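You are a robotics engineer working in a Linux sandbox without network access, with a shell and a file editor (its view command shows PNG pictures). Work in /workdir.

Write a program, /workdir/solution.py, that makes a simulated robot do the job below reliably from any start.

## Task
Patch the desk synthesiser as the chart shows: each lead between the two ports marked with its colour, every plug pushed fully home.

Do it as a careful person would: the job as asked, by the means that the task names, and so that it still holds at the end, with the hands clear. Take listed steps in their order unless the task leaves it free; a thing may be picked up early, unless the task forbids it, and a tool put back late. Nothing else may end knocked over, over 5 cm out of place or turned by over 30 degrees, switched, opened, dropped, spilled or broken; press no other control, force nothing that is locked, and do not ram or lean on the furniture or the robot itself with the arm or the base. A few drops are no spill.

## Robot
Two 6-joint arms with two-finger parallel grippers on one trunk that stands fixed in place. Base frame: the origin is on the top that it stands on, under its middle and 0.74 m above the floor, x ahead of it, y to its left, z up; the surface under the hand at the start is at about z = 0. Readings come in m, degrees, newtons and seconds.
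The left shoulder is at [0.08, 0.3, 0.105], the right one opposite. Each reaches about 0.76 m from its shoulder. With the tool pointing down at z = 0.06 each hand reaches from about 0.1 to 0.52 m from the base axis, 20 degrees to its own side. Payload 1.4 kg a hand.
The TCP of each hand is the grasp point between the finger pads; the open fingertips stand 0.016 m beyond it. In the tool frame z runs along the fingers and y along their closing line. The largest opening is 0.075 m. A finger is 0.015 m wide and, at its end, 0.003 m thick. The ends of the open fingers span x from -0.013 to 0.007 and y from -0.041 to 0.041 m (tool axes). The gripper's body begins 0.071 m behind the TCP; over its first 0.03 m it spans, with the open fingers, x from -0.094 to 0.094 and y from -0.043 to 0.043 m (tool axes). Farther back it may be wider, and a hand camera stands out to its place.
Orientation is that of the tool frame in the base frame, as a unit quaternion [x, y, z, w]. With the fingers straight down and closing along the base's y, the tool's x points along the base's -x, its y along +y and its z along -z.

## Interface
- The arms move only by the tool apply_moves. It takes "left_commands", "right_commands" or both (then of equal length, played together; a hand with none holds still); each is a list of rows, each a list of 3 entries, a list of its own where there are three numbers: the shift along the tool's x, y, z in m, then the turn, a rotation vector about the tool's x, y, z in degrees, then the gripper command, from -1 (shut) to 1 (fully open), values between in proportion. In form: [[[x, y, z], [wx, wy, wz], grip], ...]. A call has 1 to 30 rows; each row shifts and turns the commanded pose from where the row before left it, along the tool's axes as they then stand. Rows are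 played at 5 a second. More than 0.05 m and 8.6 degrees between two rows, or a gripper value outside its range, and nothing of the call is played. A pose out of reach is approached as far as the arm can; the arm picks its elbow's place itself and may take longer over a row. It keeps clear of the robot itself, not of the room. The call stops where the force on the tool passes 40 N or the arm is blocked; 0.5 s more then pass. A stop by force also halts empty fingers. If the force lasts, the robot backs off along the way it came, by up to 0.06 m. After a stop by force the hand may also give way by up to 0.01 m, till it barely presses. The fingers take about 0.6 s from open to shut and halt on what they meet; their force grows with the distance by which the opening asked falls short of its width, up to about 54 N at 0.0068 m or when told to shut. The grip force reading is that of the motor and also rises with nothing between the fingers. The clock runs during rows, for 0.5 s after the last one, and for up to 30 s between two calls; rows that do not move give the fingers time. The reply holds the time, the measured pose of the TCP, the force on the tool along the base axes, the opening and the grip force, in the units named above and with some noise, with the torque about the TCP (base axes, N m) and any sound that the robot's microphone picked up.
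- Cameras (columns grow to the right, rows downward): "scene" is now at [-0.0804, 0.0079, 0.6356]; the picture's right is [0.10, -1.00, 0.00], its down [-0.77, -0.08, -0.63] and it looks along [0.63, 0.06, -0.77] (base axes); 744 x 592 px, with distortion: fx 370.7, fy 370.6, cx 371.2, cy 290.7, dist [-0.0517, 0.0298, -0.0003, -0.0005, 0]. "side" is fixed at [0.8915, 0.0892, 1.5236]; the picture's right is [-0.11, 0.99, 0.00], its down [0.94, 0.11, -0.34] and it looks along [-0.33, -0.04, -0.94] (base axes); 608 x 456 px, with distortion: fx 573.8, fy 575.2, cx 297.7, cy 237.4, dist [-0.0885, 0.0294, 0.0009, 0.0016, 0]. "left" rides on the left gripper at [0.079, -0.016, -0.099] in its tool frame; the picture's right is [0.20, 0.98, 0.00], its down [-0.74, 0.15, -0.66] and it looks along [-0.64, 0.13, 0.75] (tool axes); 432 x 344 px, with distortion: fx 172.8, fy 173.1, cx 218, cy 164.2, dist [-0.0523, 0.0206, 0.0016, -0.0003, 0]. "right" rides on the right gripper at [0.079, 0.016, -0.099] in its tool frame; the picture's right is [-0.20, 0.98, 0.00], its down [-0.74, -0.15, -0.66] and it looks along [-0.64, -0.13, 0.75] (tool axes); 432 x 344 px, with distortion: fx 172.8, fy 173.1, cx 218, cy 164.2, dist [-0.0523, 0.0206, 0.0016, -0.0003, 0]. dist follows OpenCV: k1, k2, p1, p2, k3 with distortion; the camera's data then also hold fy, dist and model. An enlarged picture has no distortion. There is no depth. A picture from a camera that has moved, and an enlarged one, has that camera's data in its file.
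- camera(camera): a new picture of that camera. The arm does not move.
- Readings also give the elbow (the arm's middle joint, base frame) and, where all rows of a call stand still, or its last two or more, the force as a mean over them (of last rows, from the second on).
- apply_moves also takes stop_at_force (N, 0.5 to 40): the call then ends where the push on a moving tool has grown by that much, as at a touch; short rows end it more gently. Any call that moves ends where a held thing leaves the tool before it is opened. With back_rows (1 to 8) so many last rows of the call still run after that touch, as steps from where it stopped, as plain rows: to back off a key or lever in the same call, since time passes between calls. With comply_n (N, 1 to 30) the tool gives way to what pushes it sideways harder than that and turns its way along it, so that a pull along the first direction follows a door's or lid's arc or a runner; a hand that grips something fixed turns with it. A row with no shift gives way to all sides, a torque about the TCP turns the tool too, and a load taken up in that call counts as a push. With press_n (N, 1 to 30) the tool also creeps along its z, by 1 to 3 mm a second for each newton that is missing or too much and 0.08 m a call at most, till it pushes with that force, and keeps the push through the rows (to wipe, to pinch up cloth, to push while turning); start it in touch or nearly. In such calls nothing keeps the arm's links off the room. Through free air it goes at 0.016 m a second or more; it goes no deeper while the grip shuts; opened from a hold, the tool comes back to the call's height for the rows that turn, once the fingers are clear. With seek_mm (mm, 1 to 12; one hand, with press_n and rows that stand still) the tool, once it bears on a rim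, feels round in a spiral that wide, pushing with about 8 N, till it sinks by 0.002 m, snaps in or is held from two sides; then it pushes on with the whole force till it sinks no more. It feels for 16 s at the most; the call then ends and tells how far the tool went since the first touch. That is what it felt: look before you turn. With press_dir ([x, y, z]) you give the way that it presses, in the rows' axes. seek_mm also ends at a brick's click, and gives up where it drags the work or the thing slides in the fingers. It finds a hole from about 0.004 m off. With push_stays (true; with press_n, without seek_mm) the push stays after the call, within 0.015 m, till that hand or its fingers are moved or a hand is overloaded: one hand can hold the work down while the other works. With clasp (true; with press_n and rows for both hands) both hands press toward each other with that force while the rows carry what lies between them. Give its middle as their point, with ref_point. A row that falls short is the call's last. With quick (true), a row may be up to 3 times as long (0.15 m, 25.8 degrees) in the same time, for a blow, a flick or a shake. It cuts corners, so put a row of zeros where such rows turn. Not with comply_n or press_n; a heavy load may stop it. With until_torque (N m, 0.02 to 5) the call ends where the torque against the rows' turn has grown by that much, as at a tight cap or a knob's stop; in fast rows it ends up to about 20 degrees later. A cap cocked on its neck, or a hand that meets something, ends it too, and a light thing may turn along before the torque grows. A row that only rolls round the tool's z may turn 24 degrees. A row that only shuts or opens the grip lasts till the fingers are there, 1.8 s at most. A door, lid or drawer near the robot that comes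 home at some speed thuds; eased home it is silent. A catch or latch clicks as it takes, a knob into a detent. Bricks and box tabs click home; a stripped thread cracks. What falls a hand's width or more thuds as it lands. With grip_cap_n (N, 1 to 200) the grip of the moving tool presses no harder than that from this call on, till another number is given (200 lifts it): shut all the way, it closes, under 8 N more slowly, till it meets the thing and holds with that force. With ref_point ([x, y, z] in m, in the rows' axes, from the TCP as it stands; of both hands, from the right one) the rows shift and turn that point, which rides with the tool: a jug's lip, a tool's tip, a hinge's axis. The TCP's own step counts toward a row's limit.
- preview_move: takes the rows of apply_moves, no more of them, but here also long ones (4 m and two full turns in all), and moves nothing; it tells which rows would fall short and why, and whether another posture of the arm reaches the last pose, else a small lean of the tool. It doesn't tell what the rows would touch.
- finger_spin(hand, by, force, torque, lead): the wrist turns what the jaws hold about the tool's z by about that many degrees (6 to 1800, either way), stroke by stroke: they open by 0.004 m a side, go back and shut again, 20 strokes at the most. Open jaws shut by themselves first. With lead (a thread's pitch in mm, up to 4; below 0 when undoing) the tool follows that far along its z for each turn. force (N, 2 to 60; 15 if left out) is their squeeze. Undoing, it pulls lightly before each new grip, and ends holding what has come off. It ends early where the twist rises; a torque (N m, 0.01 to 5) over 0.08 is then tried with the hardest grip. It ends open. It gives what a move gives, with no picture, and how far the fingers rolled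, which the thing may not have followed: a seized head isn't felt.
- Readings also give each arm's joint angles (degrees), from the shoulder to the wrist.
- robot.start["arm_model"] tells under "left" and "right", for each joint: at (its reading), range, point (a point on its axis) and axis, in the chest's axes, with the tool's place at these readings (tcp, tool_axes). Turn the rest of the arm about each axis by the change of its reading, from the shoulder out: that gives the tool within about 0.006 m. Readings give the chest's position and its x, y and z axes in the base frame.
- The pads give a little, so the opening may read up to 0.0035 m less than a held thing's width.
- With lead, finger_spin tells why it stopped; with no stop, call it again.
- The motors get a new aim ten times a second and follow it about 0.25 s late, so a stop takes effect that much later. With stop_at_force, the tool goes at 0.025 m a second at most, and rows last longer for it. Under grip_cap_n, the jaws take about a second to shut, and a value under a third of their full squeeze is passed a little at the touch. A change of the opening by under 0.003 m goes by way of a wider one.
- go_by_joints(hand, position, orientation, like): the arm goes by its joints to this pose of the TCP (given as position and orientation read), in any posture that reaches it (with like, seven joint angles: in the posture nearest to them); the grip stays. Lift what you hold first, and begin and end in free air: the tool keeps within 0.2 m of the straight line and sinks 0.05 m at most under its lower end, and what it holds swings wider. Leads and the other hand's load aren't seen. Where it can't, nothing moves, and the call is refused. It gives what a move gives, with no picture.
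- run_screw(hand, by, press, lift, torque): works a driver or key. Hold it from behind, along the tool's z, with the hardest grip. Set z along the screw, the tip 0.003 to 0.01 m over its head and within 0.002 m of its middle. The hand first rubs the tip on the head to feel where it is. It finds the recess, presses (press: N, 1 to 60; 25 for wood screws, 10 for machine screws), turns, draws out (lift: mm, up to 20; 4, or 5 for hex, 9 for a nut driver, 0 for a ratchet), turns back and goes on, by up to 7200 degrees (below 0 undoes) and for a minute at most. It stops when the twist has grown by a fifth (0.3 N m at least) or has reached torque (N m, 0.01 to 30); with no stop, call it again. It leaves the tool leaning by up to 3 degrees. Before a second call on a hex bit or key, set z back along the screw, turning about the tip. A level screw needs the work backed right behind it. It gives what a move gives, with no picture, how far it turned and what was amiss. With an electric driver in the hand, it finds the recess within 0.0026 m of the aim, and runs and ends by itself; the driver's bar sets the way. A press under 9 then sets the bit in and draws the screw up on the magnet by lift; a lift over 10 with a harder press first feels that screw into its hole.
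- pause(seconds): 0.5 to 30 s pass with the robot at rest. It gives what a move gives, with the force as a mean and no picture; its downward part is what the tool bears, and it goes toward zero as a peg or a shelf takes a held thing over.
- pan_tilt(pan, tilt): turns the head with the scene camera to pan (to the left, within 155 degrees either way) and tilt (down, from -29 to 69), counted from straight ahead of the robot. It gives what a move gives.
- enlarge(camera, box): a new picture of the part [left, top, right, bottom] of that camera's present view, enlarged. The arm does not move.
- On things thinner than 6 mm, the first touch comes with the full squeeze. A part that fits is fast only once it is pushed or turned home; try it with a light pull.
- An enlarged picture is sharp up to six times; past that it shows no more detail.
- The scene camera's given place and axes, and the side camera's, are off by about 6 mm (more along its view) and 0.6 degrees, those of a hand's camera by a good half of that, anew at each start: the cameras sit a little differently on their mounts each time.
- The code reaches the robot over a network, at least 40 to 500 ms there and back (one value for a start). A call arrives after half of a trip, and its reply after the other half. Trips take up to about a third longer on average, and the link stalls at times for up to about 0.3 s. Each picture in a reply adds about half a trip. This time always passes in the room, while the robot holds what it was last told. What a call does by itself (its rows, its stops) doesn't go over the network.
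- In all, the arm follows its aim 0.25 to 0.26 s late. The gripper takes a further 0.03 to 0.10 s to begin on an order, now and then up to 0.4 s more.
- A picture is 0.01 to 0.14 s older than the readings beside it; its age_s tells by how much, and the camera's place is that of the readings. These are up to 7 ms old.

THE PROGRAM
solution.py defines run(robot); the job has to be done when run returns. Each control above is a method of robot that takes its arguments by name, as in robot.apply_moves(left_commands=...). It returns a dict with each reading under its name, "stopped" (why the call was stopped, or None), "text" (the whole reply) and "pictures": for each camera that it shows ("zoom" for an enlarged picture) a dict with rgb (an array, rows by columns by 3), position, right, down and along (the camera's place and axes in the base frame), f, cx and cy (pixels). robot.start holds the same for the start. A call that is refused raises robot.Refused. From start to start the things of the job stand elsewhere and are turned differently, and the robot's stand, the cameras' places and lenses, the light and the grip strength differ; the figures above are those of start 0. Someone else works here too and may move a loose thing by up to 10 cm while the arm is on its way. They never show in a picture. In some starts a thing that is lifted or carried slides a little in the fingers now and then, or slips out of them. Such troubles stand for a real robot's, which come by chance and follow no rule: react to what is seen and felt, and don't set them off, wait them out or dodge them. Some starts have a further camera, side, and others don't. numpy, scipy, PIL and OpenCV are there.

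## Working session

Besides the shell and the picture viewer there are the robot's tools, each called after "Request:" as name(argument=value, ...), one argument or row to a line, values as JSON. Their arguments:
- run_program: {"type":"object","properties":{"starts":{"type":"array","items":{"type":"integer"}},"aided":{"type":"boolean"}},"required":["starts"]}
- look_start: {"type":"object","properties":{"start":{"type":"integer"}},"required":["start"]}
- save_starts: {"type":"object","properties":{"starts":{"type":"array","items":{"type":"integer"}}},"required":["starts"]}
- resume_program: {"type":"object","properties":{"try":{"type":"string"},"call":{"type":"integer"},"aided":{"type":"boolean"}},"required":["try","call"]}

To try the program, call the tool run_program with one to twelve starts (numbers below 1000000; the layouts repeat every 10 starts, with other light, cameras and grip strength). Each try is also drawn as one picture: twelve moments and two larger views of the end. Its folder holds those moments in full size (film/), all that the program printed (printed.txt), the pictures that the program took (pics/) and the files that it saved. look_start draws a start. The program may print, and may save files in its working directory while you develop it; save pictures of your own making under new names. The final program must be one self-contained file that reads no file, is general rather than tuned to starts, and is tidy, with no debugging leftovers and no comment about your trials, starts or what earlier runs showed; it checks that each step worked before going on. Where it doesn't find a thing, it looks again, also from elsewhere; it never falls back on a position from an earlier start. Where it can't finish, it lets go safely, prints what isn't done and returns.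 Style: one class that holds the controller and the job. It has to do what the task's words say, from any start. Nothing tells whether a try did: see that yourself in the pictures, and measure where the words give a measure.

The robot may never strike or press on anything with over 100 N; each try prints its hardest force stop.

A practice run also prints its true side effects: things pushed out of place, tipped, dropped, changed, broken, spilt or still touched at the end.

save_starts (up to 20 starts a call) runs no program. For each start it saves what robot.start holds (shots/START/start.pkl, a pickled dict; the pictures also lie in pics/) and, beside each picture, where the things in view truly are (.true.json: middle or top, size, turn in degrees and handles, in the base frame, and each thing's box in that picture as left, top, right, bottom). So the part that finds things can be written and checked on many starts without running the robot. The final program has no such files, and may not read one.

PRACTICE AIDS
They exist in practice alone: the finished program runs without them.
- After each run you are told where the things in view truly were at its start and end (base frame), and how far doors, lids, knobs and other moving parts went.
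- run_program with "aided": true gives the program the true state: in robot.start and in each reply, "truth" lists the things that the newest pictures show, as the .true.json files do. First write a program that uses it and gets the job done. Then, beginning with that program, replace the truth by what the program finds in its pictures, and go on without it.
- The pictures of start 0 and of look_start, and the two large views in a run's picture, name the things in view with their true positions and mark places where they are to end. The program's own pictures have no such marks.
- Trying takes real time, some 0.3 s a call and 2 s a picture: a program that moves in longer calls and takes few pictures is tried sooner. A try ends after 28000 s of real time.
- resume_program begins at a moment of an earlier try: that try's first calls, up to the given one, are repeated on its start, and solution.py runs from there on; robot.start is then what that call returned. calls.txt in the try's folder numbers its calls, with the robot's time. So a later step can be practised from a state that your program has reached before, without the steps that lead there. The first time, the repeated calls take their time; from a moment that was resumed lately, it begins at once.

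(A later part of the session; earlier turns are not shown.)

```bash
cd /workdir && python3 lg.py 035
```

```text
start30 t 1556 r 3256 
  blue 45T 58C 79Er3 121R (F3 12.0 .37) 130El13 179T 195El10 
  green 243T 255C 280H 286C 319El3 <342 ['stopped in row 1 (left hand): the arm was blocked; the commanded pose> <344 ['heard: snap', 'stopped in row 6 (left hand): the arm was blocked; the> <346 ['stopped in row 7 (left hand): the arm was blocked; the commanded pose> 368Er1 
  yellow 417T 430C 450Er8 <472 ['stopped in row 1 (right hand): the arm was blocked; the commanded pos> 492El9 
  red 541T 554C 584El6 <654 ['stopped in row 1 (left hand): the arm was blocked; the commanded pose> <664 ['heard: snap', 'stopped in row 10 (left hand): the arm was blocked; th> <666 ['stopped in row 10 (left hand): the arm was blocked; the commanded pos> 688Er5 
  white 769T 780C 796H 802C 835Er2 858R 878Er7 930El14 
  orange 986T 999C 1029El12 1084Er2 all [#1140 t1570 r3298]
start31 t 1241 r 2789 
  blue 45T 58C 88Er3 109R (F3 11.8 .36) 118El13 160T 175El10 
  green 229T 240C 256H 262C 305El3 <328 ['stopped in row 1 (left hand): the arm was blocked; the commanded pose> 350Er1 
  yellow 421T 434C 465Er0 488R (F0 12.2 .61) 506El9 560T <561 ['the left upper arm leant on something, up to 4 N']> 580El8 <621 ['heard: snap', 'stopped in row 1 (left hand): the arm was blocked; the> <624 ['stopped in row 1 (left hand): the arm was blocked; the commanded pose> 
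  red 648T 661C 691El6 746Er5 
  white 791T 805C 829Er0 848R (F0 11.5 .54) 866El14 909T 928El7 
  orange 1001T 1014C 1038El12 1084Er2 all [#1132 t1252 r2828]
start32 t 2238 r 4993 
  blue 45T 58!SLIP 73T 86C 112Er4 133R 147Er10 188El13 193stir 
  green 242T 253C 269H 275C 305El3 <338 ['stopped in row 1 (left hand): the arm was blocked; the commanded pose> 360Er1 
  yellow 412T 425!SLIP 449T 462C 489Er8 494stir 546El9 
  red 596T 609C 636El6 <671 ['heard: snap', 'stopped in row 10 (left hand): the arm was blocked; th> <673 ['stopped in row 10 (left hand): the arm was blocked; the commanded pos> 695Er5 
  white 744T 758C 788Er2 813R 835Er7 882El14 889!left arm fell short: stopped in row 1 (left hand): the held thing left the tool; the c 905T <921 ['stopped in row 1 (right hand): the arm was blocked; the commanded pos> <923 ['heard: pop']> 932C 957H 963C 985H 991C 1010H 1016C 1035H 1041C 1063H 1069C 1091H 1097C 1113H 1119C 1143H 1149C 1181H 1187C 1209H 1215C 1244H 1250C 1272H 1278C 1306H 1312C 1338H 1344C 1376H 1382C 1404H 1410C 1433H 1439S 
  orange 1464T 1477!SLIP 1501T 1514C 1537El12 1542stir 1597Er2 RuntimeError: late
start33 t 1755 r 3693 
  blue 45T 58C 85Er3 106R (F3 12.0 .33) 115El13 192T 208El10 
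  green 265T 279C 300El3 <325 ['stopped in row 1 (left hand): the arm was blocked; the commanded pose> 347Er1 
  yellow 394T 407C 434Er8 453R (F8 3.5 .67) 471El9 514T 538El8 543stir 
  red 601T 612C 646El6 <677 ['heard: snap', 'stopped in row 1 (left hand): the arm was blocked; the> <679 ['stopped in row 7 (left hand): the arm was blocked; the commanded pose> 701Er5 
  white 808!notfound 877!notfound 904T 919C 944Er2 960R 984Er7 1013R (F7 11.5 .43) 1031El14 1096T 
  orange 1139T 1152C 1176El12 1220Er2 (T10 0.0 .18) all [#1271 t1770 r3731]
start34 t 1539 r 1993 
  blue 45T 58C 78Er4 103R 116Er10 151El13 
  green 198T <211 ['heard: thud, thud']> 213!SLIP 253!notfound 293!notfound 333!notfound 379!notfound 427!notfound 473!notfound 521!notfound 
  yellow 537T 550C 577Er8 <613 ['stopped in row 1 (right hand): the arm was blocked; the commanded pos> 635El9 
  red 683T <696 ['heard: thud, thud, thud']> 698!SLIP 738!notfound 780!notfound 820!notfound RuntimeError: enough
start35 t 1515 r 3373 
  blue 45T 58C 88Er6 107R (F6 11.2 .62) 116El13 171T 188El10 
  green 242T 253C 269H 275C 305El12 327R 347El3 396Er1 
  yellow 444T 457C 484Er2 504R 525Er8 593El9 
  red 641T 654C 696El12 724R 744El6 802Er5 
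  white 852T 865C 881H 887C 913Er0 935R 955Er7 997El14 
  orange 1051T 1064C 1089El12 1135Er2 (T7 -1.0 .28) all [#1188 t1528 r3514]
start36 t 2498 r 4989 
  blue 45T 61C 91Er4 134R 147Er10 182El13 
  green 231T <246 ['heard: thud, thud']> 248!SLIP 260T 286C 302H 308C 331H 337C 366H 372C 395H 401C 424H 430C 453H 459C 482H 488C 511H 517C 540H 546C 572H 578C 601H 607C 634El3 <656 ['stopped in row 2 (left hand): the arm was blocked; the commanded pose> <662 ['heard: snap', 'stopped in row 8 (left hand): the arm was blocked (upp> <664 ['stopped in row 9 (left hand): the arm was blocked (hand on something > 686Er0 747R 765Er1 
  yellow 823T 836C 863Er8 <918 ['stopped in row 1 (right hand): the arm was blocked; the commanded pos> 938El9 
  red 985T 998C 1031El6 <1083 ['stopped in row 1 (left hand): the arm was blocked; the commanded pos> <1087 ['heard: snap', 'stopped in row 7 (left hand): the arm was blocked; th> <1089 ['stopped in row 8 (left hand): the arm was blocked; the commanded pos> 1111Er5 
  white 1158T <1173 ['heard: thud, thud, thud']> 1175!SLIP 1269!notfound 1313T 1316!gone 1350T 1353!gone 1456!notfound 1522T 1525!gone 1631!notfound 1726!notfound 
  orange 1738T 1751C 1789El12 1832Er2 RuntimeError: late
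start37 t 1318 r 2797 
  blue 45T 58C 82Er4 103R 118Er10 152El13 
  green 197T 211C 235El3 <259 ['stopped in row 1 (left hand): the arm was blocked; the commanded pose> 281Er1 
  yellow 341T 354C 387Er8 <425 ['stopped in row 1 (right hand): the arm was blocked; the commanded pos> 447El9 
  red 496T 509C 536El6 <573 ['heard: snap', 'stopped in row 1 (left hand): the arm was blocked; the> <575 ['stopped in row 7 (left hand): the arm was blocked; the commanded pose> 597Er5 
  white 652T 665C 681H 687C 714Er2 765R 785Er7 829El14 
  orange 876T 889C 918El12 961Er2 all [#1018 t1332 r2841]
start38 t 1923 r 4535 
  blue 45T 58C 82Er4 111R 127Er10 167El13 
  green 233T 246C 262H 268C 299El9 326R (F9 10.5 .55) 344Er1 388T <389 ['the right upper arm leant on something, up to 18 N']> 408Er3 
  yellow 457T 470C <497 ['heard: thud']> 499!SLIP 505C 539H 545C 573Er2 638R 659Er8 <692 ['stopped in row 1 (right hand): the arm was blocked; the commanded pos> 712El9 
  red 758T 771C 815El6 <847 ['heard: snap', 'stopped in row 1 (left hand): the arm was blocked; the> <849 ['stopped in row 8 (left hand): the arm was blocked; the commanded pose> <870 ['heard: thud']> 872!SLIP 880T <896 ['heard: pop']> <899 ['the right upper arm leant on something, up to 16 N']> 903C 930El6 <972 ['heard: snap', 'stopped in row 1 (left hand): the arm was blocked; the> <974 ['stopped in row 7 (left hand): the arm was blocked; the commanded pose> 996Er5 
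  white 1053T 1067C 1107Er2 1127R 1151Er7 1217El14 
  orange 1301T 1314C 1338El12 1364R 1395Er2 all [#1450 t1938 r4574]
start40 t 1701 r 3713 
  blue 45T 61C 92Er3 122R (F3 11.2 .36) 131El13 185T 201El10 
  green 252T 264C 290H 296C 323El3 <371 ['stopped in row 2 (left hand): the arm was blocked; the commanded pose> <375 ['heard: snap', 'stopped in row 7 (left hand): the arm was blocked; the> <377 ['stopped in row 8 (left hand): the arm was blocked; the commanded pose> 399Er1 
  yellow 451T 464C 512Er8 <538 ['stopped in row 1 (right hand): the arm was blocked; the commanded pos> 560El9 
  red 609T 622C 652El6 <676 ['heard: snap', 'stopped in row 1 (left hand): the arm was blocked; the> <678 ['stopped in row 7 (left hand): the arm was blocked; the commanded pose> 700Er5 
  white 747T 758C 814!notstill 818C 837H 843C 873Er0 905R 927Er7 970El14 
  orange 1017T 1030C 1059El12 1103Er2 (T10 -0.2 .29) all [#1160 t1717 r3756]
start41 t 819 r 1829 
  blue 45T 58C 85Er0 107R (F0 12.5 .52) 116El13 167T 182El10 
  green 239T 252C 268H 274C 315El3 <337 ['heard: snap', 'stopped in row 2 (left hand): the arm was blocked; the> <339 ['stopped in row 7 (left hand): the arm was blocked; the commanded pose> 361Er1 
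  yellow 406T 419C 469!notstill 473C 523!notstill 527C 577!notstill ValueError: zero-size array to reduction operation maximum which has no identity
start45 t 1508 r 3266 
  blue 49T 65C 86Er3 111R (F3 10.8 .53) 120El13 163T <164 ['the left upper arm leant on something, up to 24 N']> <174 ['stopped in row 1 (left hand): the arm was blocked (upper arm on somet> 179El10 
  green 234T 247C 262H 268C 309El12 328R 349El3 392Er1 
  yellow 465T 478C 507Er8 544R 576El9 
  red 623T 636C 659El12 680R 701El6 744Er5 
  white 792T 803C 819H 825C 854Er0 878R 899Er7 957El14 
  orange 1012T 1028C 1052El12 1104Er2 (T8 0.0 .23) all [#1160 t1522 r3311]
```

```bash
cd /workdir && ls && wc -l src/*.py && cat src/a_head.py src/b_motion.py
```

```text
__pycache__
base.py
c1.py
c2.py
c3.py
c4.py
c5.py
cab.py
cal0.py
cal1.py
dev.py
e1.py
e2.py
e3.py
e4.py
e5.py
e6.py
e7.py
e8.py
e9.py
ed.py
en.py
f2.py
f3.py
f4.py
fake.py
film.py
geo0.py
geo1.py
h1.py
h10.py
h11.py
h12.py
h13.py
h14.py
h15.py
h16.py
h17.py
h2.py
h3.py
h4.py
h5.py
h6.py
h7.py
h8.py
h9.py
lg.py
lg.sh
mk.sh
off.py
p1.py
part.sh
pc.py
pics
plot.py
pv.py
runs
shots
show.py
sn.py
solution.py
src
src_v1
src_v2
src_v3
src_v4
src_v5
src_v6
start0
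sy.py
t1.py
t10.py
t2.py
t3.py
t4.py
t5.py
t6.py
t7.py
t8.py
t9.py
tmp
tools.py
vis.py
x1.py
x2.py
x3.py
x4.py
x5.py
x6.py
x7.py
x8.py
x9.py
  258 src/a_head.py
  182 src/b_motion.py
  230 src/c_vision.py
  245 src/d_plugs.py
  109 src/e_plan.py
  162 src/f_steps.py
  335 src/g_hand.py
  132 src/h_job.py
 1653 total
"""Patches the desk synthesiser as its chart shows.

The printed ports of the panel are the reference for all cameras and both arms.
One hand takes a plug at a slant and holds it up, and the other catches the plug
that hangs from it, so that no loose end trails over the panel. Each hand stands
its plug upright, steers it into its port by sight and pushes it till it snaps.
A plug that is not held well for its own port is stood in a free one and taken anew.
Lengths are in metres and angles in radians, unless they are marked with DEG.
"""
import contextlib
import itertools
from types import SimpleNamespace

import cv2
import numpy as np
from scipy.interpolate import interp1d
from scipy.ndimage import maximum_filter
from scipy.optimize import least_squares, linear_sum_assignment
from scipy.spatial.distance import cdist
from scipy.spatial.transform import Rotation

DEG = np.pi / 180
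X, Y, Z = np.eye(3)
HANDS = {"left": 1, "right": -1}

# Arm: link lengths, the tool seen from the wrist, joint ranges and stiffness (N m).
SHOULDER_OUT, UPPER_ARM, FOREARM, WRIST = 0.02, 0.2641, 0.2522, 0.0739
TOOL = np.array([0.044, 0, 0.1663])
JOINT_LOW = np.array([-120, -22, 20, -87, -87, -117]) * DEG
JOINT_HIGH = np.array([120, 100, 150, 87, 87, 117]) * DEG
STIFFNESS = np.array([80, 80, 80, 10, 10, 10])
GIVE = 0.0003  # how far the fingers yield to each newton beyond what the readings tell

# Synthesiser, in a frame at its middle port: five columns of three ports.
PANEL_Z, MAT_Z = 0.055, 0.009
PORTS = np.array([[0.048 * row, 0.058 * col, 0] for col in range(-2, 3) for row in range(-1, 2)])
KNOBS = PORTS[1::3] + [-0.104, 0, 0]

# Chart, in the plane of its sheet: a dot for each port, then the dots of the legend.
SHEET_AXES = np.array([[0.5, 0, 0.866], [0, 1, 0], [-0.866, 0, 0.5]])
SHEET_DOTS = np.array([[-0.2 + 0.0432 * row, -0.177 + 0.0522 * col, 0]
                       for col in range(5) for row in range(3)]
                      + [[-0.2525 + 0.042 * row, 0.075, 0] for row in range(6)])

# Plug: its point is the shoulder between body and shaft, its axis runs to the tip.
SHAFT, SHAFT_RADIUS, BODY, BODY_RADIUS, TAIL = 0.03, 0.0031, 0.028, 0.007, 0.038
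CABLE, SPAN = 0.3, 0.265  # a cable's length, and how far apart its ends may be without straining it
DROP, TRAIL = 0.338, 0.07  # a plug hangs this far below and behind its mate, held level
ALOFT = 0.15  # a tip this high above the panel clears the loops of finished leads
PINCH = np.array([-0.001, 0, 0.0105])  # where the fingers hold the middle of a plug's body
HOOKS = np.array([PINCH, [0, 0, -0.09], [0.085, 0, -0.106]])  # fingers, gripper and camera, which may catch a cable
STEADY = 0.016  # this deep in a port, a plug stands by itself
MOUTH = 0.0014  # a tip this far from a hole's middle still slides in
BODY_SIDES, SHAFT_SIDES, SHOULDER, TIP = slice(0, 16), slice(16, 30), slice(34, 38), slice(42, 49)  # of its outline

# Angles between the fingers and a held plug, positive with its tip on the camera's side.
SLANTS = np.array([33, 40, 46, 50, 53, 56, 65, 75, 90, 105, 120, -60, -75, -90, -105, -120]) * DEG
STANDS = (SLANTS > 0) & (SLANTS < 60 * DEG)  # those at which it can be stood in a port
HEADINGS = np.arange(-180, 180, 5) * DEG

# Lead colours: hue and its spread in degrees, and the least saturation.
COLOURS = {"red": (3, 11, 0.42), "orange": (24, 10, 0.55), "yellow": (50, 13, 0.42),
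           "green": (122, 35, 0.22), "blue": (219, 20, 0.33), "white": None}


class Setback(Exception):
    """A step did not work; the job looks again and may try it anew."""


def norm(v):
    return np.linalg.norm(v, axis=-1)


def dot(a, b):
    return (a * b).sum(-1)


def unit(v):
    return v / np.maximum(norm(v), 1e-12)[..., None]


def ramp(x, low, high):
    return np.clip((x - low) / (high - low), 0, 1)


def turn(axis, angle):
    """Rotation matrices about one axis, for any array of angles."""
    cross = np.cross(np.eye(3), axis)
    angle = np.asarray(angle)[..., None, None]
    return np.eye(3) + np.sin(angle) * cross + (1 - np.cos(angle)) * (cross @ cross)


def pose(place, axes=np.eye(3)):
    place = np.asarray(place)
    frame = np.zeros(np.broadcast_shapes(place.shape[:-1], axes.shape[:-2]) + (4, 4))
    frame[..., :3, :3], frame[..., :3, 3], frame[..., 3, 3] = axes, place, 1
    return frame


def twist(motion):
    """The pose made of a shift and a rotation vector."""
    return pose(motion[:3], Rotation.from_rotvec(motion[3:]).as_matrix())


def aimed(heading, lean):
    """Tool axes with the fingers leaning from straight down toward a heading, the camera behind them."""
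    return turn(Z, heading) @ turn(Y, np.pi - np.asarray(lean))


def shifted(frame, shift):
    return pose(frame[..., :3, 3] + shift, frame[..., :3, :3])


def out_of(frame, points):
    return points @ frame[:3, :3].T + frame[:3, 3]


def into(frame, points):
    return (points - frame[:3, 3]) @ frame[:3, :3]


def grid(*ranges):
    return np.stack(np.meshgrid(*ranges, indexing="ij"), -1)


def box_distance(points, low, high):
    beyond = np.maximum(low - points, points - high)
    return norm(np.maximum(beyond, 0)) + np.minimum(beyond.max(-1), 0)


def line_distance(points, start, end):
    along = np.clip((points - start) @ (end - start) / dot(end - start, end - start), 0, 1)
    return norm(points - start - along[..., None] * (end - start))


def project(view, points):
    local = into(view.frame, points)
    return local[..., :2] / np.maximum(local[..., 2:], 1e-3) * view.f + view.centre


def sample(view, image, points):
    """The values of an image of this view at points in the room; zero outside it."""
    pixels = project(view, points).reshape(-1, 2).astype(np.float32)
    padded = np.pad(np.clip(pixels, -9, 9999), ((0, -len(pixels) % 256), (0, 0)))
    values = cv2.remap(image, padded.reshape(-1, 256, 2), None, cv2.INTER_LINEAR)
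    return values.reshape(len(padded), -1)[:len(pixels)].reshape(points.shape[:-1] + image.shape[2:])


def in_picture(view, points):
    pixels = project(view, points)
    return ((pixels > 1) & (pixels < np.array(view.rgb.shape[1::-1]) - 2)).all(-1)


class Patcher:
    """The controller of both arms and the patching job."""

    def __init__(self, robot):
        self.robot = robot
        self.reading = robot.start
        self.random = np.random.default_rng(0)
        self.lenses = dict(robot.start["pictures"])
        self.scene_fix = np.eye(4)
        self.synth = self.mat = None
        self.chart = pose([0.265, 0, 0], SHEET_AXES)  # kept clear of, widely, till it has been seen
        self.marks = []
        self.overview = []
        self.plugs = []
        self.wanted = {}
        self.arms = {}
        for hand, side in HANDS.items():
            base = np.array(robot.start["arm_model"][hand]["point"][0]) * [1, 1, 0]
            arm = SimpleNamespace(hand=hand, side=side, base=base + robot.start["chest position"],
                                  grip=1.0, held=None, errors=np.zeros(18), sightings=[])
            arm.command = self.read_pose(arm)
            arm.mount = np.linalg.inv(arm.command) @ self.camera_pose(self.lenses[hand])
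            self.arms[hand] = arm

    # Kinematics

    @staticmethod
    def chain(arm, joints):
        """The tool's pose, and a point and the axis of each joint."""
        swing, shoulder, elbow, bend, wag, roll = np.moveaxis(joints, -1, 0)
        plane = turn(Z, swing)
        points = [arm.base + 0 * plane[..., 0], arm.base + SHOULDER_OUT * plane[..., 0]]
        for length, pitch in zip((UPPER_ARM, FOREARM, WRIST), np.cumsum([shoulder, elbow, bend], 0)):
            link = plane @ turn(Y, pitch)
            points.append(points[-1] + length * link[..., 2])
        tool = link @ turn(X, -wag) @ turn(Z, roll)
        axes = [plane[..., 2]] + [plane[..., 1]] * 3 + [-link[..., 0], tool[..., 2]]
        return pose(points[-1] + tool @ TOOL, tool), np.stack(points + points[-1:], -2), np.stack(axes, -2)

    @staticmethod
    def solve(arm, tool):
        """The joint angles for tool poses; the elbow comes out straight beyond reach."""
        wrist = tool[..., :3, 3] - tool[..., :3, :3] @ TOOL - arm.base
        swing = np.arctan2(wrist[..., 1], wrist[..., 0])
        axes = turn(Z, -swing) @ tool[..., :3, :3]
        pitch = np.arctan2(axes[..., 0, 2], axes[..., 2, 2]) % (2 * np.pi)
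        wag = np.arcsin(np.clip(axes[..., 1, 2], -1, 1))
        roll = np.arctan2(axes[..., 1, 0], axes[..., 1, 1])
        out = norm(wrist[..., :2]) - SHOULDER_OUT - WRIST * np.sin(pitch)
        up = wrist[..., 2] - WRIST * np.cos(pitch)
        fold = (out ** 2 + up ** 2 - UPPER_ARM ** 2 - FOREARM ** 2) / (2 * UPPER_ARM * FOREARM)
        elbow = np.arccos(np.clip(fold, -1, 1))
        shoulder = np.arctan2(out, up) - np.arctan2(FOREARM * np.sin(elbow), UPPER_ARM + FOREARM * np.cos(elbow))
        return np.stack([swing, shoulder, elbow, pitch - shoulder - elbow, wag, roll], -1)

    def joint_errors(self, arm, joints, errors):
        """How far the joints truly are from their readings: offsets, and sag under the hand."""
        tool, points, axes = self.chain(arm, joints)
        weight = (tool @ [-0.035, 0, -0.1, 1])[..., None, :3]
        lever = dot(np.cross(weight - points, -Z), axes)
        return errors[:6] + lever * np.r_[0, errors[6:9], 0, 0]

    def true_pose(self, arm, joints, errors=None):
        errors = arm.errors if errors is None else errors
        return shifted(self.chain(arm, joints + self.joint_errors(arm, joints, errors))[0], errors[9:12])

    def joints_for(self, arm, tool):
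        """The joint readings at which the tool truly has these poses."""
        joints = self.solve(arm, shifted(tool, -arm.errors[9:12]))
        return joints - self.joint_errors(arm, joints - arm.errors[:6], arm.errors)

    def joints_near(self, arm, tool):
        """Joint readings for a pose as near to this one as reach, joint ranges and the chart allow."""
        leans = turn(unit(np.cross(tool[:3, 3] - arm.base, Z)), np.arange(0, 60, 2) * DEG)
        aims = pose(tool[:3, 3], leans @ tool[:3, :3])
        joints = self.joints_for(arm, aims)
        aim = aims[np.argmax((joints[:, 2] > JOINT_LOW[2] + 6 * DEG) & (joints[:, 3] < JOINT_HIGH[3]))]
        for _ in range(4):
            joints = np.clip(self.joints_for(arm, aim), JOINT_LOW, JOINT_HIGH)
            aim = shifted(aim, (tool - self.true_pose(arm, joints))[:3, 3] * (joints[2] > JOINT_LOW[2]))
        swung = joints + np.arange(25)[:, None] * [arm.side * DEG, 0, 0, 0, 0, 0]
        return swung[np.argmax(self.brush(arm, swung) < 0.004)]

    def read_pose(self, arm):
        axes = Rotation.from_quat(self.reading[arm.hand + "_orientation"]).as_matrix()
        return pose(self.reading[arm.hand + "_position"], axes)

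    def joints(self, arm):
        """The joints as read, less the play by which the first one trails its motor."""
        joints = self.solve(arm, self.read_pose(arm))
        joints[0] -= 0.16 * DEG * np.tanh((self.solve(arm, arm.command)[0] - joints[0]) / (0.1 * DEG))
        return joints

    def tool(self, arm):
        return self.true_pose(arm, self.joints(arm))

    def opening(self, arm):
        return self.reading[arm.hand + "_gripper_width"]

    def other(self, arm):
        return next(each for each in self.arms.values() if each is not arm)

    def holder(self, plug):
        return next((arm for arm in self.arms.values() if arm.held is plug), None)

    # Motion

    def play(self, arm, path, step=0.042, swing=7.8 * DEG, eased=False):
        """Sends the arm along straight pieces between sets of joint angles; eased, nothing is set swinging."""
        def hops(joints):
            poses = np.r_[[arm.command], self.chain(arm, joints)[0]]
            changes = np.linalg.inv(poses[:-1]) @ poses[1:]
            return changes[:, :3, 3], Rotation.from_matrix(changes[:, :3, :3]).as_rotvec()

        corners = np.array([self.solve(arm, arm.command), *path])
        fine = interp1d(np.linspace(0, 1, len(corners)), corners, axis=0)(np.linspace(0, 1, 20 * len(path) + 1))
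        shifts, turns = hops(fine[1:])
        need = np.cumsum(np.r_[0, np.maximum(norm(shifts) / step, norm(turns) / swing) + 1e-6])
        shares = np.linspace(0, 1, int(max(2 * need[-1], 24) if eased else need[-1]) + 2)[1:]
        shares -= eased * np.sin(2 * np.pi * shares) / (2 * np.pi)
        shifts, turns = hops(interp1d(need / need[-1], fine, axis=0)(np.clip(shares, 0, 1)))
        rows = [[shift, vector, arm.grip] for shift, vector in zip(shifts.tolist(), (turns / DEG).tolist())]
        arm.command = self.chain(arm, corners[-1])[0]
        for first in range(0, len(rows), 30):
            self.send(arm, rows[first:first + 30])

    def send(self, arm, rows):
        """Plays rows. An arm that falls short is told anew to be where it is; only a port may hold it back."""
        self.reading = self.robot.apply_moves(**{arm.hand + "_commands": rows})
        self.overview = []
        stopped = self.reading["stopped"]
        if stopped or "out of reach" in self.reading["text"]:
            arm.command = self.read_pose(arm)
            with contextlib.suppress(self.robot.Refused):
                self.robot.go_by_joints(hand=arm.hand, like=self.reading[arm.hand + "_joint angles"],
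                                        position=self.reading[arm.hand + "_position"],
                                        orientation=self.reading[arm.hand + "_orientation"])
            if not (stopped and arm.held and arm.held.port is not None):
                raise Setback(f"the {arm.hand} arm fell short: {stopped or 'out of reach'}")
        for each in self.arms.values():
            if each.held and self.opening(each) < 0.009:
                raise Setback(f"the {each.held.colour} plug has slipped from the {each.hand} hand")

    def set_fingers(self, arm, opening):
        arm.grip = float(2 * opening / 0.075 - 1)
        self.send(arm, [[[0, 0, 0], [0, 0, 0], arm.grip]] * 2)

    def steer(self, arm, now, goal, give=1.0):
        """One step that moves the command by what the tool lacks, never far past where it is."""
        lack = Rotation.from_matrix(goal[:3, :3] @ now[:3, :3].T).as_rotvec()
        axes = Rotation.from_rotvec(lack).as_matrix() @ arm.command[:3, :3]
        wish = self.solve(arm, pose(arm.command[:3, 3] + goal[:3, 3] - now[:3, 3], axes))
        there, lead = self.joints_for(arm, goal), give * np.array([1.2, 1.5, 1.8, 2.5, 2.5, 2]) * DEG
        self.play(arm, [np.clip(wish, there - lead, there + lead)], 0.008, 3 * DEG)

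    def settle(self, arm, goal, tolerance, tries=6):
        for _ in range(tries):
            if norm(self.tool(arm)[:3, 3] - goal[:3, 3]) < tolerance:
                break
            self.steer(arm, self.tool(arm), goal)
        return norm(self.tool(arm)[:3, 3] - goal[:3, 3])

    def glide(self, arm, goal, step=0.012):
        """Moves the tool along a straight line."""
        start = self.tool(arm)
        change = Rotation.from_matrix(start[:3, :3].T @ goal[:3, :3]).as_rotvec()
        shares = np.linspace(0, 1, 6)[1:, None]
        poses = pose(start[:3, 3] + shares * (goal - start)[:3, 3],
                     start[:3, :3] @ Rotation.from_rotvec(shares * change).as_matrix())
        self.play(arm, [self.joints_near(arm, each) for each in poses], step, 6 * DEG)

    def travel(self, arm, goal):
        """Moves to a set of joint angles by a short way that keeps clear of things."""
        start = self.joints(arm)
        shares = (1 - np.cos(np.linspace(0, np.pi, 31))) / 2
        bends = np.sin(np.pi * shares[:, None] * [1, 2, 3]) / [1, 1.5, 3]
        line = start + shares[:, None] * (goal - start)
        ends = self.clearance(arm, line[[0, -1]], self.opening(arm), arm.held)
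        room = np.minimum(0.022 if arm.held else 0.035, np.minimum(ends[0] + 0.12 * shares, ends[1] + 0.12 * shares[::-1]) - 0.002)
        best, spread = np.zeros((1, 3, 6)), np.array([5, 7, 9, 12, 12, 12]) * DEG
        for _ in range(8):
            paths = np.clip(line + bends @ best, JOINT_LOW, JOINT_HIGH)
            tools = self.true_pose(arm, paths)
            lack = np.maximum(room - self.clearance(arm, paths, self.opening(arm), arm.held), 0)
            span = self.span(arm, tools)
            strain = np.maximum(span - max(SPAN, span[0, 0], span[0, -1]), 0)
            trouble = (lack * (1 + lack / 0.01) + 3 * self.brush(arm, paths) + strain + self.tangle(tools)).sum(1)
            length = (norm(np.diff(tools[..., :3, 3], axis=1)) + 0.05 * norm(np.diff(paths, axis=1))).sum(1)
            order = np.argsort(10 * trouble + length)
            if len(best) == 1 and trouble[0] < 0.003:
                break
            keep = best[order[:4]]
            best = np.r_[keep, keep[self.random.integers(len(keep), size=36)] + self.random.normal(size=(36, 3, 6)) * spread]
            spread = spread * 0.72
        self.play(arm, paths[order[0], 1:], 0.022 if arm.held else 0.04)

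    def reach(self, arm, goal, opening):
        """Brings an empty hand to a set of joint angles, with the other arm out of the way unless it holds a plug."""
        if not self.other(arm).held:
            self.rest(self.other(arm))
        arm.grip = float(2 * opening / 0.075 - 1)
        self.travel(arm, goal)

    def rest(self, arm):
        """Draws the arm back to its own side, out of the head camera's way."""
        joints = np.array([0, -12, 82, 70, 0, 0]) * DEG
        if abs(self.joints(arm) - joints).max() > 4 * DEG:
            self.travel(arm, joints)

    # Keeping clear

    @staticmethod
    def hand_balls(arm, opening, laden):
        """Balls (x, y, z, radius) that fill the fingers, the gripper, its camera and a held plug."""
        balls = [(0.085, -0.017 * arm.side, -0.106, 0.02), (-0.044, 0, -0.12, 0.034), (-0.044, 0, -0.166, 0.04)]
        balls += [(x, -0.2 * x * arm.side, -0.108, 0.008) for x in (0.01, 0.03, 0.05)]
        balls += [(x, y, -0.08, 0.021) for x in (-0.075, -0.044, -0.013) for y in (-0.026, 0.026)]
        for back in (0.002, 0.009, 0.02, 0.035, 0.055):
            radius = 0.0015 + 0.14 * back
            for x in np.linspace(0.007 - radius, 1.5 * radius - 0.006 - 1.1 * back, 2 + int(back / 0.02)):
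                balls += [(x, side * (opening / 2 + radius), 0.016 - back, radius) for side in (-1, 1)]
        if laden:
            balls += [(*arm.grasp.point + t * arm.grasp.axis, 0.005) for t in (0, 0.013, 0.026)]
        return np.array(balls)

    def clearance(self, arm, joints, opening, skip=None, working=False):
        """The least gap between the hand and other things; working fingers may come nearer to the ground."""
        tools, balls = self.true_pose(arm, joints), self.hand_balls(arm, opening, arm.held and not working)
        points = (balls[:, :3] @ np.swapaxes(tools[..., :3, :3], -1, -2) + tools[..., None, :3, 3]).astype("f4")
        local = into(self.synth, points)
        gaps = np.minimum(points[..., 2], box_distance(into(self.mat, points), [-0.18, -0.405, -1], [0.163, 0.405, -0.046]))
        gaps = np.minimum(gaps, box_distance(local, [-0.128, -0.15, -1], [0.08, 0.15, 0]))
        if working:
            gaps = gaps + 0.008 * ramp(balls[:, 2], -0.07, -0.01)
        else:
            other = self.other(arm)
            links = self.chain(other, self.joints(other))[1]
            gaps = np.minimum(gaps, np.minimum(line_distance(points, *links[2:4]), line_distance(points, *links[3:5])) - 0.06)
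            bulk = self.hand_balls(other, self.opening(other), other.held)
            apart = cdist(points.reshape(-1, 3), out_of(self.tool(other), bulk[:, :3])) - bulk[:, 3]
            gaps = np.minimum(gaps, apart.min(1).reshape(gaps.shape) - 0.01)
        mirrored = np.where(Y, abs(local), local)
        gaps = np.minimum(gaps, box_distance(mirrored, [-0.132, 0.15, -1], [0.084, 0.162, 0.004]))
        gaps = np.minimum(gaps, box_distance(mirrored, [-0.114, -1, -1], [-0.094, 0.126, 0.017]))
        gaps = np.minimum(gaps, self.chart_distance(points) - (0 if self.wanted else 0.035))
        gaps = np.minimum(gaps, norm(points[..., :2] - arm.base[:2]) - 0.12)
        for plug in self.plugs:
            if plug is not skip and plug.point is not None and not self.holder(plug):
                gaps = np.minimum(gaps, line_distance(points, plug.point + 0.023 * plug.axis,
                                                      plug.point - TAIL * plug.axis) - BODY_RADIUS)
        return (gaps - balls[:, 3]).min(-1)

    def chart_distance(self, points):
        return box_distance(into(self.chart, points), [-0.305, -0.21, -0.004], [0, 0.21, 0])

    def brush(self, arm, joints):
        """How far the upper arm or the forearm would reach into the chart."""
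        links = self.chain(arm, joints + arm.errors[:6])[1] + arm.errors[9:12]
        shares = np.linspace(0, 1, 14)[:, None]
        points = np.concatenate([links[..., i:i + 1, :] * (1 - shares) + links[..., i + 1:i + 2, :] * shares
                                 for i in (1, 2)], -2)
        radii = np.tile(0.035 + 0.04 * (shares[:, 0] - 0.45) ** 2, 2)
        return np.maximum(radii - self.chart_distance(points), 0).max(-1)

    def loops(self, skip=None):
        """The two ends of each cable that stands in the panel."""
        return [np.array([plug.point, plug.mate.point]) + TAIL * Z for plug in self.plugs[::2]
                if None not in (plug.port, plug.mate.port) and not (skip and plug.colour == skip.colour)]

    def tangle(self, tools, skip=None):
        """How deep the hand would reach into the room that the loops on the panel may take up."""
        hooks = HOOKS @ np.swapaxes(tools[..., :3, :3], -1, -2) + tools[..., None, :3, 3]
        return sum(np.maximum(CABLE + 0.06 - norm(hooks[..., None, :] - ends).sum(-1), 0) @ [0.15, 0.1, 0.25]
                   for ends in self.loops(skip))

    def span(self, arm, tools):
        """How far the held plug's tail would be from that of its mate, if that one is held or plugged in."""
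        def tails(arm, tools):
            return (tools @ np.append(arm.grasp.point - (TAIL + 0.015) * arm.grasp.axis, 1))[..., :3]

        other = self.other(arm)
        if arm.held and other.held:
            return norm(tails(arm, tools) - tails(other, self.tool(other)))
        if arm.held and arm.held.mate.port is not None:
            return norm(tails(arm, tools) - arm.held.mate.point - (TAIL + 0.015) * Z)
        return np.zeros(tools.shape[:-2])
```

```bash
cd /workdir && cat src/e_plan.py src/f_steps.py
```

```text
    # Choosing postures

    @staticmethod
    def grasp_pose(point, axis, slant, approach):
        """The tool pose that holds a plug from the approach direction, its axis slant off the fingers."""
        sin, cos = np.sin(slant)[..., None], np.cos(slant)[..., None]
        x, z = sin * axis - cos * np.sign(sin) * approach, cos * axis + abs(sin) * approach
        axes = np.stack([x, np.cross(z, x), z], -1)
        return pose(point - axis * BODY / 2 - axes @ PINCH, axes)

    @staticmethod
    def approaches(axis, angles):
        """Directions square to a plug: round a standing one, or to either side of straight down."""
        first = X if axis[2] < -0.9 else -Z
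        return turn(-axis, angles) @ unit(first - (first @ axis) * axis)

    @staticmethod
    def slant(arm):
        return np.arctan2(arm.grasp.axis[0], arm.grasp.axis[2])

    def heading(self, arm):
        return np.arctan2(-self.tool(arm)[0, 1], self.tool(arm)[1, 1])

    def upright(self, arm, tip, heading):
        """The tool pose that stands the held plug upright with its tip at a place."""
        grasp = arm.grasp
        axes = aimed(heading, self.slant(arm)) @ turn(unit(np.cross(grasp.axis, Y)), -grasp.axis[1])
        return pose(tip - axes @ (grasp.point + SHAFT * grasp.axis), axes)

    def awkwardness(self, arm, tools, skip):
        """A cost of tool poses for nearness to joint limits and to things; infinite if impossible."""
        joints = self.joints_for(arm, tools)
        raised = self.joints_for(arm, shifted(tools, 0.045 * Z))
        margin = np.minimum(np.minimum(joints, raised) - JOINT_LOW, JOINT_HIGH - np.maximum(joints, raised))
        margin = (margin * [1, 1, 0.4, 1, 1, 1]).min(-1)
        cost = np.full(margin.shape, np.inf)
        able = margin > 3 * DEG
        gap = self.clearance(arm, joints[able], 0.026, skip, working=True)
        brush = np.maximum(self.brush(arm, joints[able]), self.brush(arm, raised[able]))
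        cost[able] = (2 * ramp(margin[able], 14 * DEG, 3 * DEG) ** 2 + 3 * ramp(gap, 0.014, 0.003) ** 2 + 1000 * brush
                      + 8 * self.tangle(tools[able], skip) + np.where((gap < 0.003) | (brush > 0.002), np.inf, 0))
        return cost

    def pick_options(self, arm, plug):
        """For each slant, the cost and the approach angle of the best way to take the plug."""
        standing = plug.axis[2] < -0.9
        reach = 180 if standing else 20 + 100 * plug.axis[2] ** 2
        angles = np.linspace(-reach, reach, 73 if standing else 11) * DEG
        tools = self.grasp_pose(plug.point, plug.axis, SLANTS[:, None], self.approaches(plug.axis, angles))
        cost = self.awkwardness(arm, tools, plug) + 20 * tools[..., 2, 1] ** 2
        return cost.min(1), angles[cost.argmin(1)]

    def entry_cost(self, arm, tools, plug, port):
        """The cost of tool poses with the plug steady in a port, where the head camera has to see past the hand."""
        sight = unit((self.hole(port) - self.camera_frame("scene")[:3, 3])[:2])
        facing = unit(tools[..., :2, 2])
        cost = (self.awkwardness(arm, tools, plug) + 2 * (facing @ sight) ** 2
                + np.where((facing[..., 1] * arm.side > 0) | (abs(facing @ sight) > 0.78), np.inf, 0))
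        if port == plug.goal:
            cost += np.minimum(self.awkwardness(arm, shifted(tools, (STEADY - SHAFT) * Z), plug) / 2, 2.5)
        return cost

    def entry_options(self, arm, plug, port):
        """For each slant, the cost of the best way to start the plug into the port."""
        approaches = self.approaches(-Z, -arm.side * HEADINGS[HEADINGS > 0])
        tools = self.grasp_pose(self.hole(port) + (SHAFT - STEADY) * Z, -Z, SLANTS[STANDS, None], approaches)
        cost = np.full(len(SLANTS), np.inf)
        cost[STANDS] = self.entry_cost(arm, tools, plug, port).min(1) + 1.5 * abs(SLANTS[STANDS] - 40 * DEG)
        return cost

    def heading_costs(self, arm, port):
        """For each heading, the cost of putting the held plug into the port; failed tries count against it."""
        cost = self.entry_cost(arm, self.upright(arm, self.hole(port) - STEADY * Z, HEADINGS), arm.held, port)
        return cost + sum(2 + 2 * ramp(abs(HEADINGS - heading), 25 * DEG, 0) for tried, heading in arm.grasp.entries if tried == port)

    def onward(self, arm, plug, port):
        """The cost for this arm of taking the plug anew in a port and bringing it to its own one."""
        cost = (self.entry_options(arm, plug, port) + self.entry_options(arm, plug, plug.goal)).min()
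        return cost + 3 * norm(PORTS[port] - PORTS[plug.goal]) + (1 if arm.held is plug else 3)

    def port_for(self, arm):
        """The held plug's own port, or a free one where it is to be taken anew if this grip does not suit."""
        plug = arm.held
        taken = {each.port for each in self.plugs} | {plug.goal, plug.mate.goal}
        anchors = PORTS[list({plug.mate.goal, plug.mate.port} - {None})]
        costs = {port: min(self.onward(each, plug, port) for each in self.arms.values())
                 for port in range(len(PORTS)) if port not in taken and norm(PORTS[port] - anchors).max() < SPAN}
        return min([plug.goal, *costs], key=lambda port: self.heading_costs(arm, port).min() + costs.get(port, 0))

    def plan(self, plug):
        """The arm, slant and approach that are best for taking the plug and for what comes next."""
        plans = []
        for arm in self.arms.values():
            cost, angles = self.pick_options(arm, plug)
            if plug.mate.port is None:
                cost += np.where(STANDS, 10 * abs(SLANTS - 48 * DEG), 8)
            else:
                cost += self.entry_options(arm, plug, plug.goal)
            plans.append(SimpleNamespace(arm=arm, cost=cost.min(), slant=SLANTS[cost.argmin()], angle=angles[cost.argmin()]))
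        return min(plans, key=lambda plan: plan.cost)

    def lead_order(self):
        """Leads between near ports first: their loops fall beyond the other ports. Left before right."""
        def rank(colour):
            first, second = PORTS[self.wanted[colour]]
            return norm(first - second) - 0.01 * (first + second)[1]

        return sorted(self.wanted, key=rank)

    # Getting ready

    def viewpoints(self, arm, targets):
        """Safe postures that show the hand's camera most of the targets past the shut fingers.

        Returns their joints, the camera's place from the targets' middle, and the share that shows.
        """
        joints = self.random.uniform([-75, -16, 22, -60, -82, -112], [75, 60, 120, 82, 82, 112], (60000, 6)) * DEG
        tools = self.chain(arm, joints + arm.errors[:6])[0]
        cameras = tools @ arm.mount
        local = (targets - cameras[:, None, :3, 3]) @ cameras[:, :3, :3]
        across, down = np.moveaxis(local[..., :2] / np.maximum(local[..., 2:], 1e-3), -1, 0)
        fingers = (down > -0.33) & (abs(across) < 0.3 + 0.55 * down + 0.3 * (down > 0.3))
        share = ((abs(across) < 1.2) & (abs(down) < 0.93) & ~fingers).mean(1)
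        able = share > 0.5
        if not self.wanted:
            able &= -arm.side * joints[:, 0] < 20 * DEG
        able[able] = (self.clearance(arm, joints[able], 0.01) > 0.045) & (self.brush(arm, joints[able]) == 0)
        if not able.any():
            raise Setback(f"the {arm.hand} hand finds no place to look from")
        return joints[able], cameras[able, :3, 3] - targets.mean(0), share[able]

    def calibrate(self, arm):
        """Looks at the panel from unlike postures to learn where the hand truly is."""
        options, eyes, share = self.viewpoints(arm, out_of(self.synth, PORTS))
        options = options[(share > 0.85) & (norm(eyes) < 0.33) & (unit(eyes)[:, 2] > 0.45)]
        visited = [self.joints(arm)]
        while len(arm.sightings) < 7:
            if len(visited) > 14 or not len(options):
                raise Setback(f"the {arm.hand} hand's camera does not make out the panel")
            visited.append(options[np.argmax(norm((options[:, None] - visited) * [2, 2, 1, 1, 1, 1]).min(1))])
            self.travel(arm, visited[-1])
            view = self.look(arm.hand, out_of(self.synth, PORTS), 0.03)
            if len(arm.sightings) < 4:
                seen = self.search_panel(view, self.synth, 0.05, np.arange(-8, 9, 2) * DEG)
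                view.frame = self.synth @ np.linalg.inv(seen) @ view.frame
            if self.register(view, 0.01) >= 4 and self.register(view) >= 10:
                self.learn_errors(arm, view)

    def study_chart(self):
        """Reads the chart, which stands between the arms and faces away from the head."""
        targets = out_of(self.chart, grid([-0.22, -0.155, -0.09], np.linspace(-0.23, 0.11, 7), [0]).reshape(-1, 3))
        for attempt in range(8):
            arm = self.arms["right" if attempt % 2 else "left"]
            with contextlib.suppress(Setback):
                options, eyes, share = self.viewpoints(arm, targets)
                self.travel(arm, options[np.argmax(3 * share + unit(eyes) @ SHEET_AXES[:, 2])])
                self.read_chart(self.look(arm.hand, targets))
            self.rest(arm)
            if self.wanted:
                return
        raise Setback("the chart could not be read")

    def prepare(self):
        self.find_panel()
        for arm in self.arms.values():
            arm.grip = -0.9
            self.rest(arm)
        for arm in self.arms.values():
            self.calibrate(arm)
            self.rest(arm)
        self.study_chart()
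        for colour in self.wanted:
            ends = [SimpleNamespace(colour=colour, point=None, axis=None, port=None, goal=None, home=False, pushes=0)
                    for _ in range(2)]
            ends[0].mate, ends[1].mate = ends[::-1]
            self.plugs += ends

    # Finding the leads

    def survey(self, loose):
        """Looks for the plugs of a loose lead till one is found that a hand can take."""
        found = []
        for guesses in self.search_rounds(loose[0].colour):
            self.spot_plugs(loose[0].colour, guesses, found)
            for plug, fit in itertools.zip_longest(loose, found):
                plug.point, plug.axis = (fit.point, fit.axis) if fit else (None, None)
            if any(np.isfinite(self.plan(plug).cost) for plug in loose[:len(found)]):
                break

    def search_rounds(self, colour):
        """Guesses at loose plugs: in the head camera's view, then in the hands' views."""
        middles = [np.array([0.4, y, MAT_Z + BODY_RADIUS]) for y in (-0.44, 0, 0.44)]
        self.overview = self.overview or [self.look("scene", middle, 0.24) for middle in middles]
        yield [guess for view, middle in zip(self.overview, middles) for guess in self.likely_plugs(view, colour, middle, 0.3)]
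        patches = [out_of(self.synth, np.array(place)) for place in
                   ([0.11, -0.09, -0.04], [0.11, 0.09, -0.04], [-0.02, 0, 0], [-0.02, -0.28, -0.04], [-0.02, 0.28, -0.04])]
        patches = [np.array([x, y, 0.01]) for x in (0.2, 0.42, 0.02) for y in (0.53, -0.53)] + patches
        known = [plug.point for plug in self.plugs if plug.colour == colour and plug.point is not None]
        if known:
            patches = [patch for patch in sorted(patches, key=lambda patch: norm(patch - known[0])) if norm(patch - known[0]) < 0.5]
        for patch in patches:
            arm = self.arms["left" if patch[1] > self.synth[1, 3] - 0.01 else "right"]
            with contextlib.suppress(Setback):
                options, eyes, share = self.viewpoints(arm, patch + grid([-0.1, 0, 0.1], [-0.1, 0, 0.1], [0]).reshape(-1, 3))
                cost = 10 * norm(eyes - [0.02, 0, 0.25]) - 5 * share + 0.3 * norm(options - self.joints(arm))
                self.reach(arm, options[cost.argmin()], 0.004)
                yield self.likely_plugs(self.look(arm.hand, patch, 0.2), colour, patch, 0.2)

    def close_views(self, arm, target, radius=0.05):
        return [self.look(camera, target, radius) for camera in (arm.hand, "scene")]

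    def refit(self, views, plug):
        """Fits a loose plug anew in close views, near where it was thought to be."""
        def place(tries):
            axes = unit(axis + tries[:, 3:])
            return middle + tries[:, :3] + axes * BODY / 2, axes

        middle, axis, middles = self.middle(plug), plug.axis, []
        for view, spread in zip(views, ((0.005, 0.15), (0.003, 0.04))):
            point, axis = self.scatter_fit([view], plug.colour, place, np.repeat(spread, 3))
            middle = point - axis * BODY / 2
            middles.append(middle)
        fit = self.edge_fit(views, plug.colour, point, axis, (), middles[0] - middle, 0.002)
        return self.rested(views, plug.colour, fit, 0.002)

    def seek_hanging(self, views, plug, spot):
        """Looks for a plug that hangs anywhere near the spot: in the head's view, then along its lines of sight."""
        def best_tilts(view):
            axes = turn(unit((spot - view.frame[:3, 3]) * [1, 1, 0]), np.arange(-24, 25, 8) * DEG) @ -Z
            scores = np.array([self.hanging_scores(view, plug.colour, points, axis, 0.0025) for axis in axes])
            return scores.max(0), axes[scores.argmax(0)]

        points = spot + grid([0], np.arange(-0.15, 0.15, 0.003), np.arange(-0.11, 0.16, 0.006)).reshape(-1, 3)
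        points = points[np.argsort(-best_tilts(views[1])[0])[:12], None] + np.arange(-2, 3)[:, None] * 0.008 * Z
        points = points + np.arange(-0.16, 0.16, 0.0035)[:, None, None, None] * unit(points - views[1].frame[:3, 3])
        points = points[points[..., 2] > spot[2] - 0.04]
        (near, near_axes), (far, far_axes) = map(best_tilts, views)
        best = np.argmax(near * far)
        plug.point, plug.axis = points[best], unit(near_axes[best] + far_axes[best] + Z)
        return near[best] > 0.08 and far[best] > 0.04

    def spot_hanging(self, views, plug):
        """Fits a hanging plug anew near where it was; gives nothing if the hand's camera does not show it there."""
        points = plug.point + 0.0015 * grid(np.arange(-12, 13), np.arange(-12, 13), np.arange(-9, 10))
        near = self.hanging_scores(views[0], plug.colour, points, plug.axis, 0.0014)
        far = self.plug_scores(views[1], plug.colour, points, plug.axis, 0.0011).mean(-1)
        best = np.unravel_index(np.argmax(near ** 0.5 * (0.2 + maximum_filter(far, 4))), near.shape)
        other = points.reshape(-1, 3)[np.argmax(far * np.exp(-(norm(points - points[best]) / 0.012) ** 2))]
        ties = [(station, Y, other[1] + station * plug.axis[1], 0.0007) for station in (SHAFT, -BODY)]
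        if near[best] > 0.025:
            return self.edge_fit(views, plug.colour, other, plug.axis, ties, points[best] - other, 0.002)

    def gauge(self, plug):
        """How far the plug's shoulder stands above its port, and how well it shows there: 0 if the port is empty."""
        view = self.look("scene", self.hole(plug.port) + 0.02 * Z, 0.08)
        self.register(view)
        heights = np.arange(-0.002, SHAFT - 0.005, 0.00025)
        scores = self.plug_scores(view, plug.colour, self.hole(plug.port) + heights[:, None] * Z, -Z, 0.0007)
        scores = np.delete(scores, np.r_[SHAFT_SIDES, TIP], 1).mean(1)
        empty = (norm(self.match_marks(view, self.synth, 0.002, 0.8)[0] - PORTS[plug.port]) < 0.001).any()
        return heights[scores.argmax()], 0 if empty else scores.max()

    def inspect(self, plug):
        """Checks by sight that a plug stands in its port, and how deep; a poor view does not gainsay its snap."""
        height, score = self.gauge(plug)
        if score < (0.01 if plug.home else 0.12):
            plug.point, plug.port, plug.home = None, None, False
        elif not plug.home or score > 0.33 and height > 0.003:
            plug.point = self.hole(plug.port) + height * Z
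            plug.home = plug.port == plug.goal and score > 0.33 and height < 0.001
```

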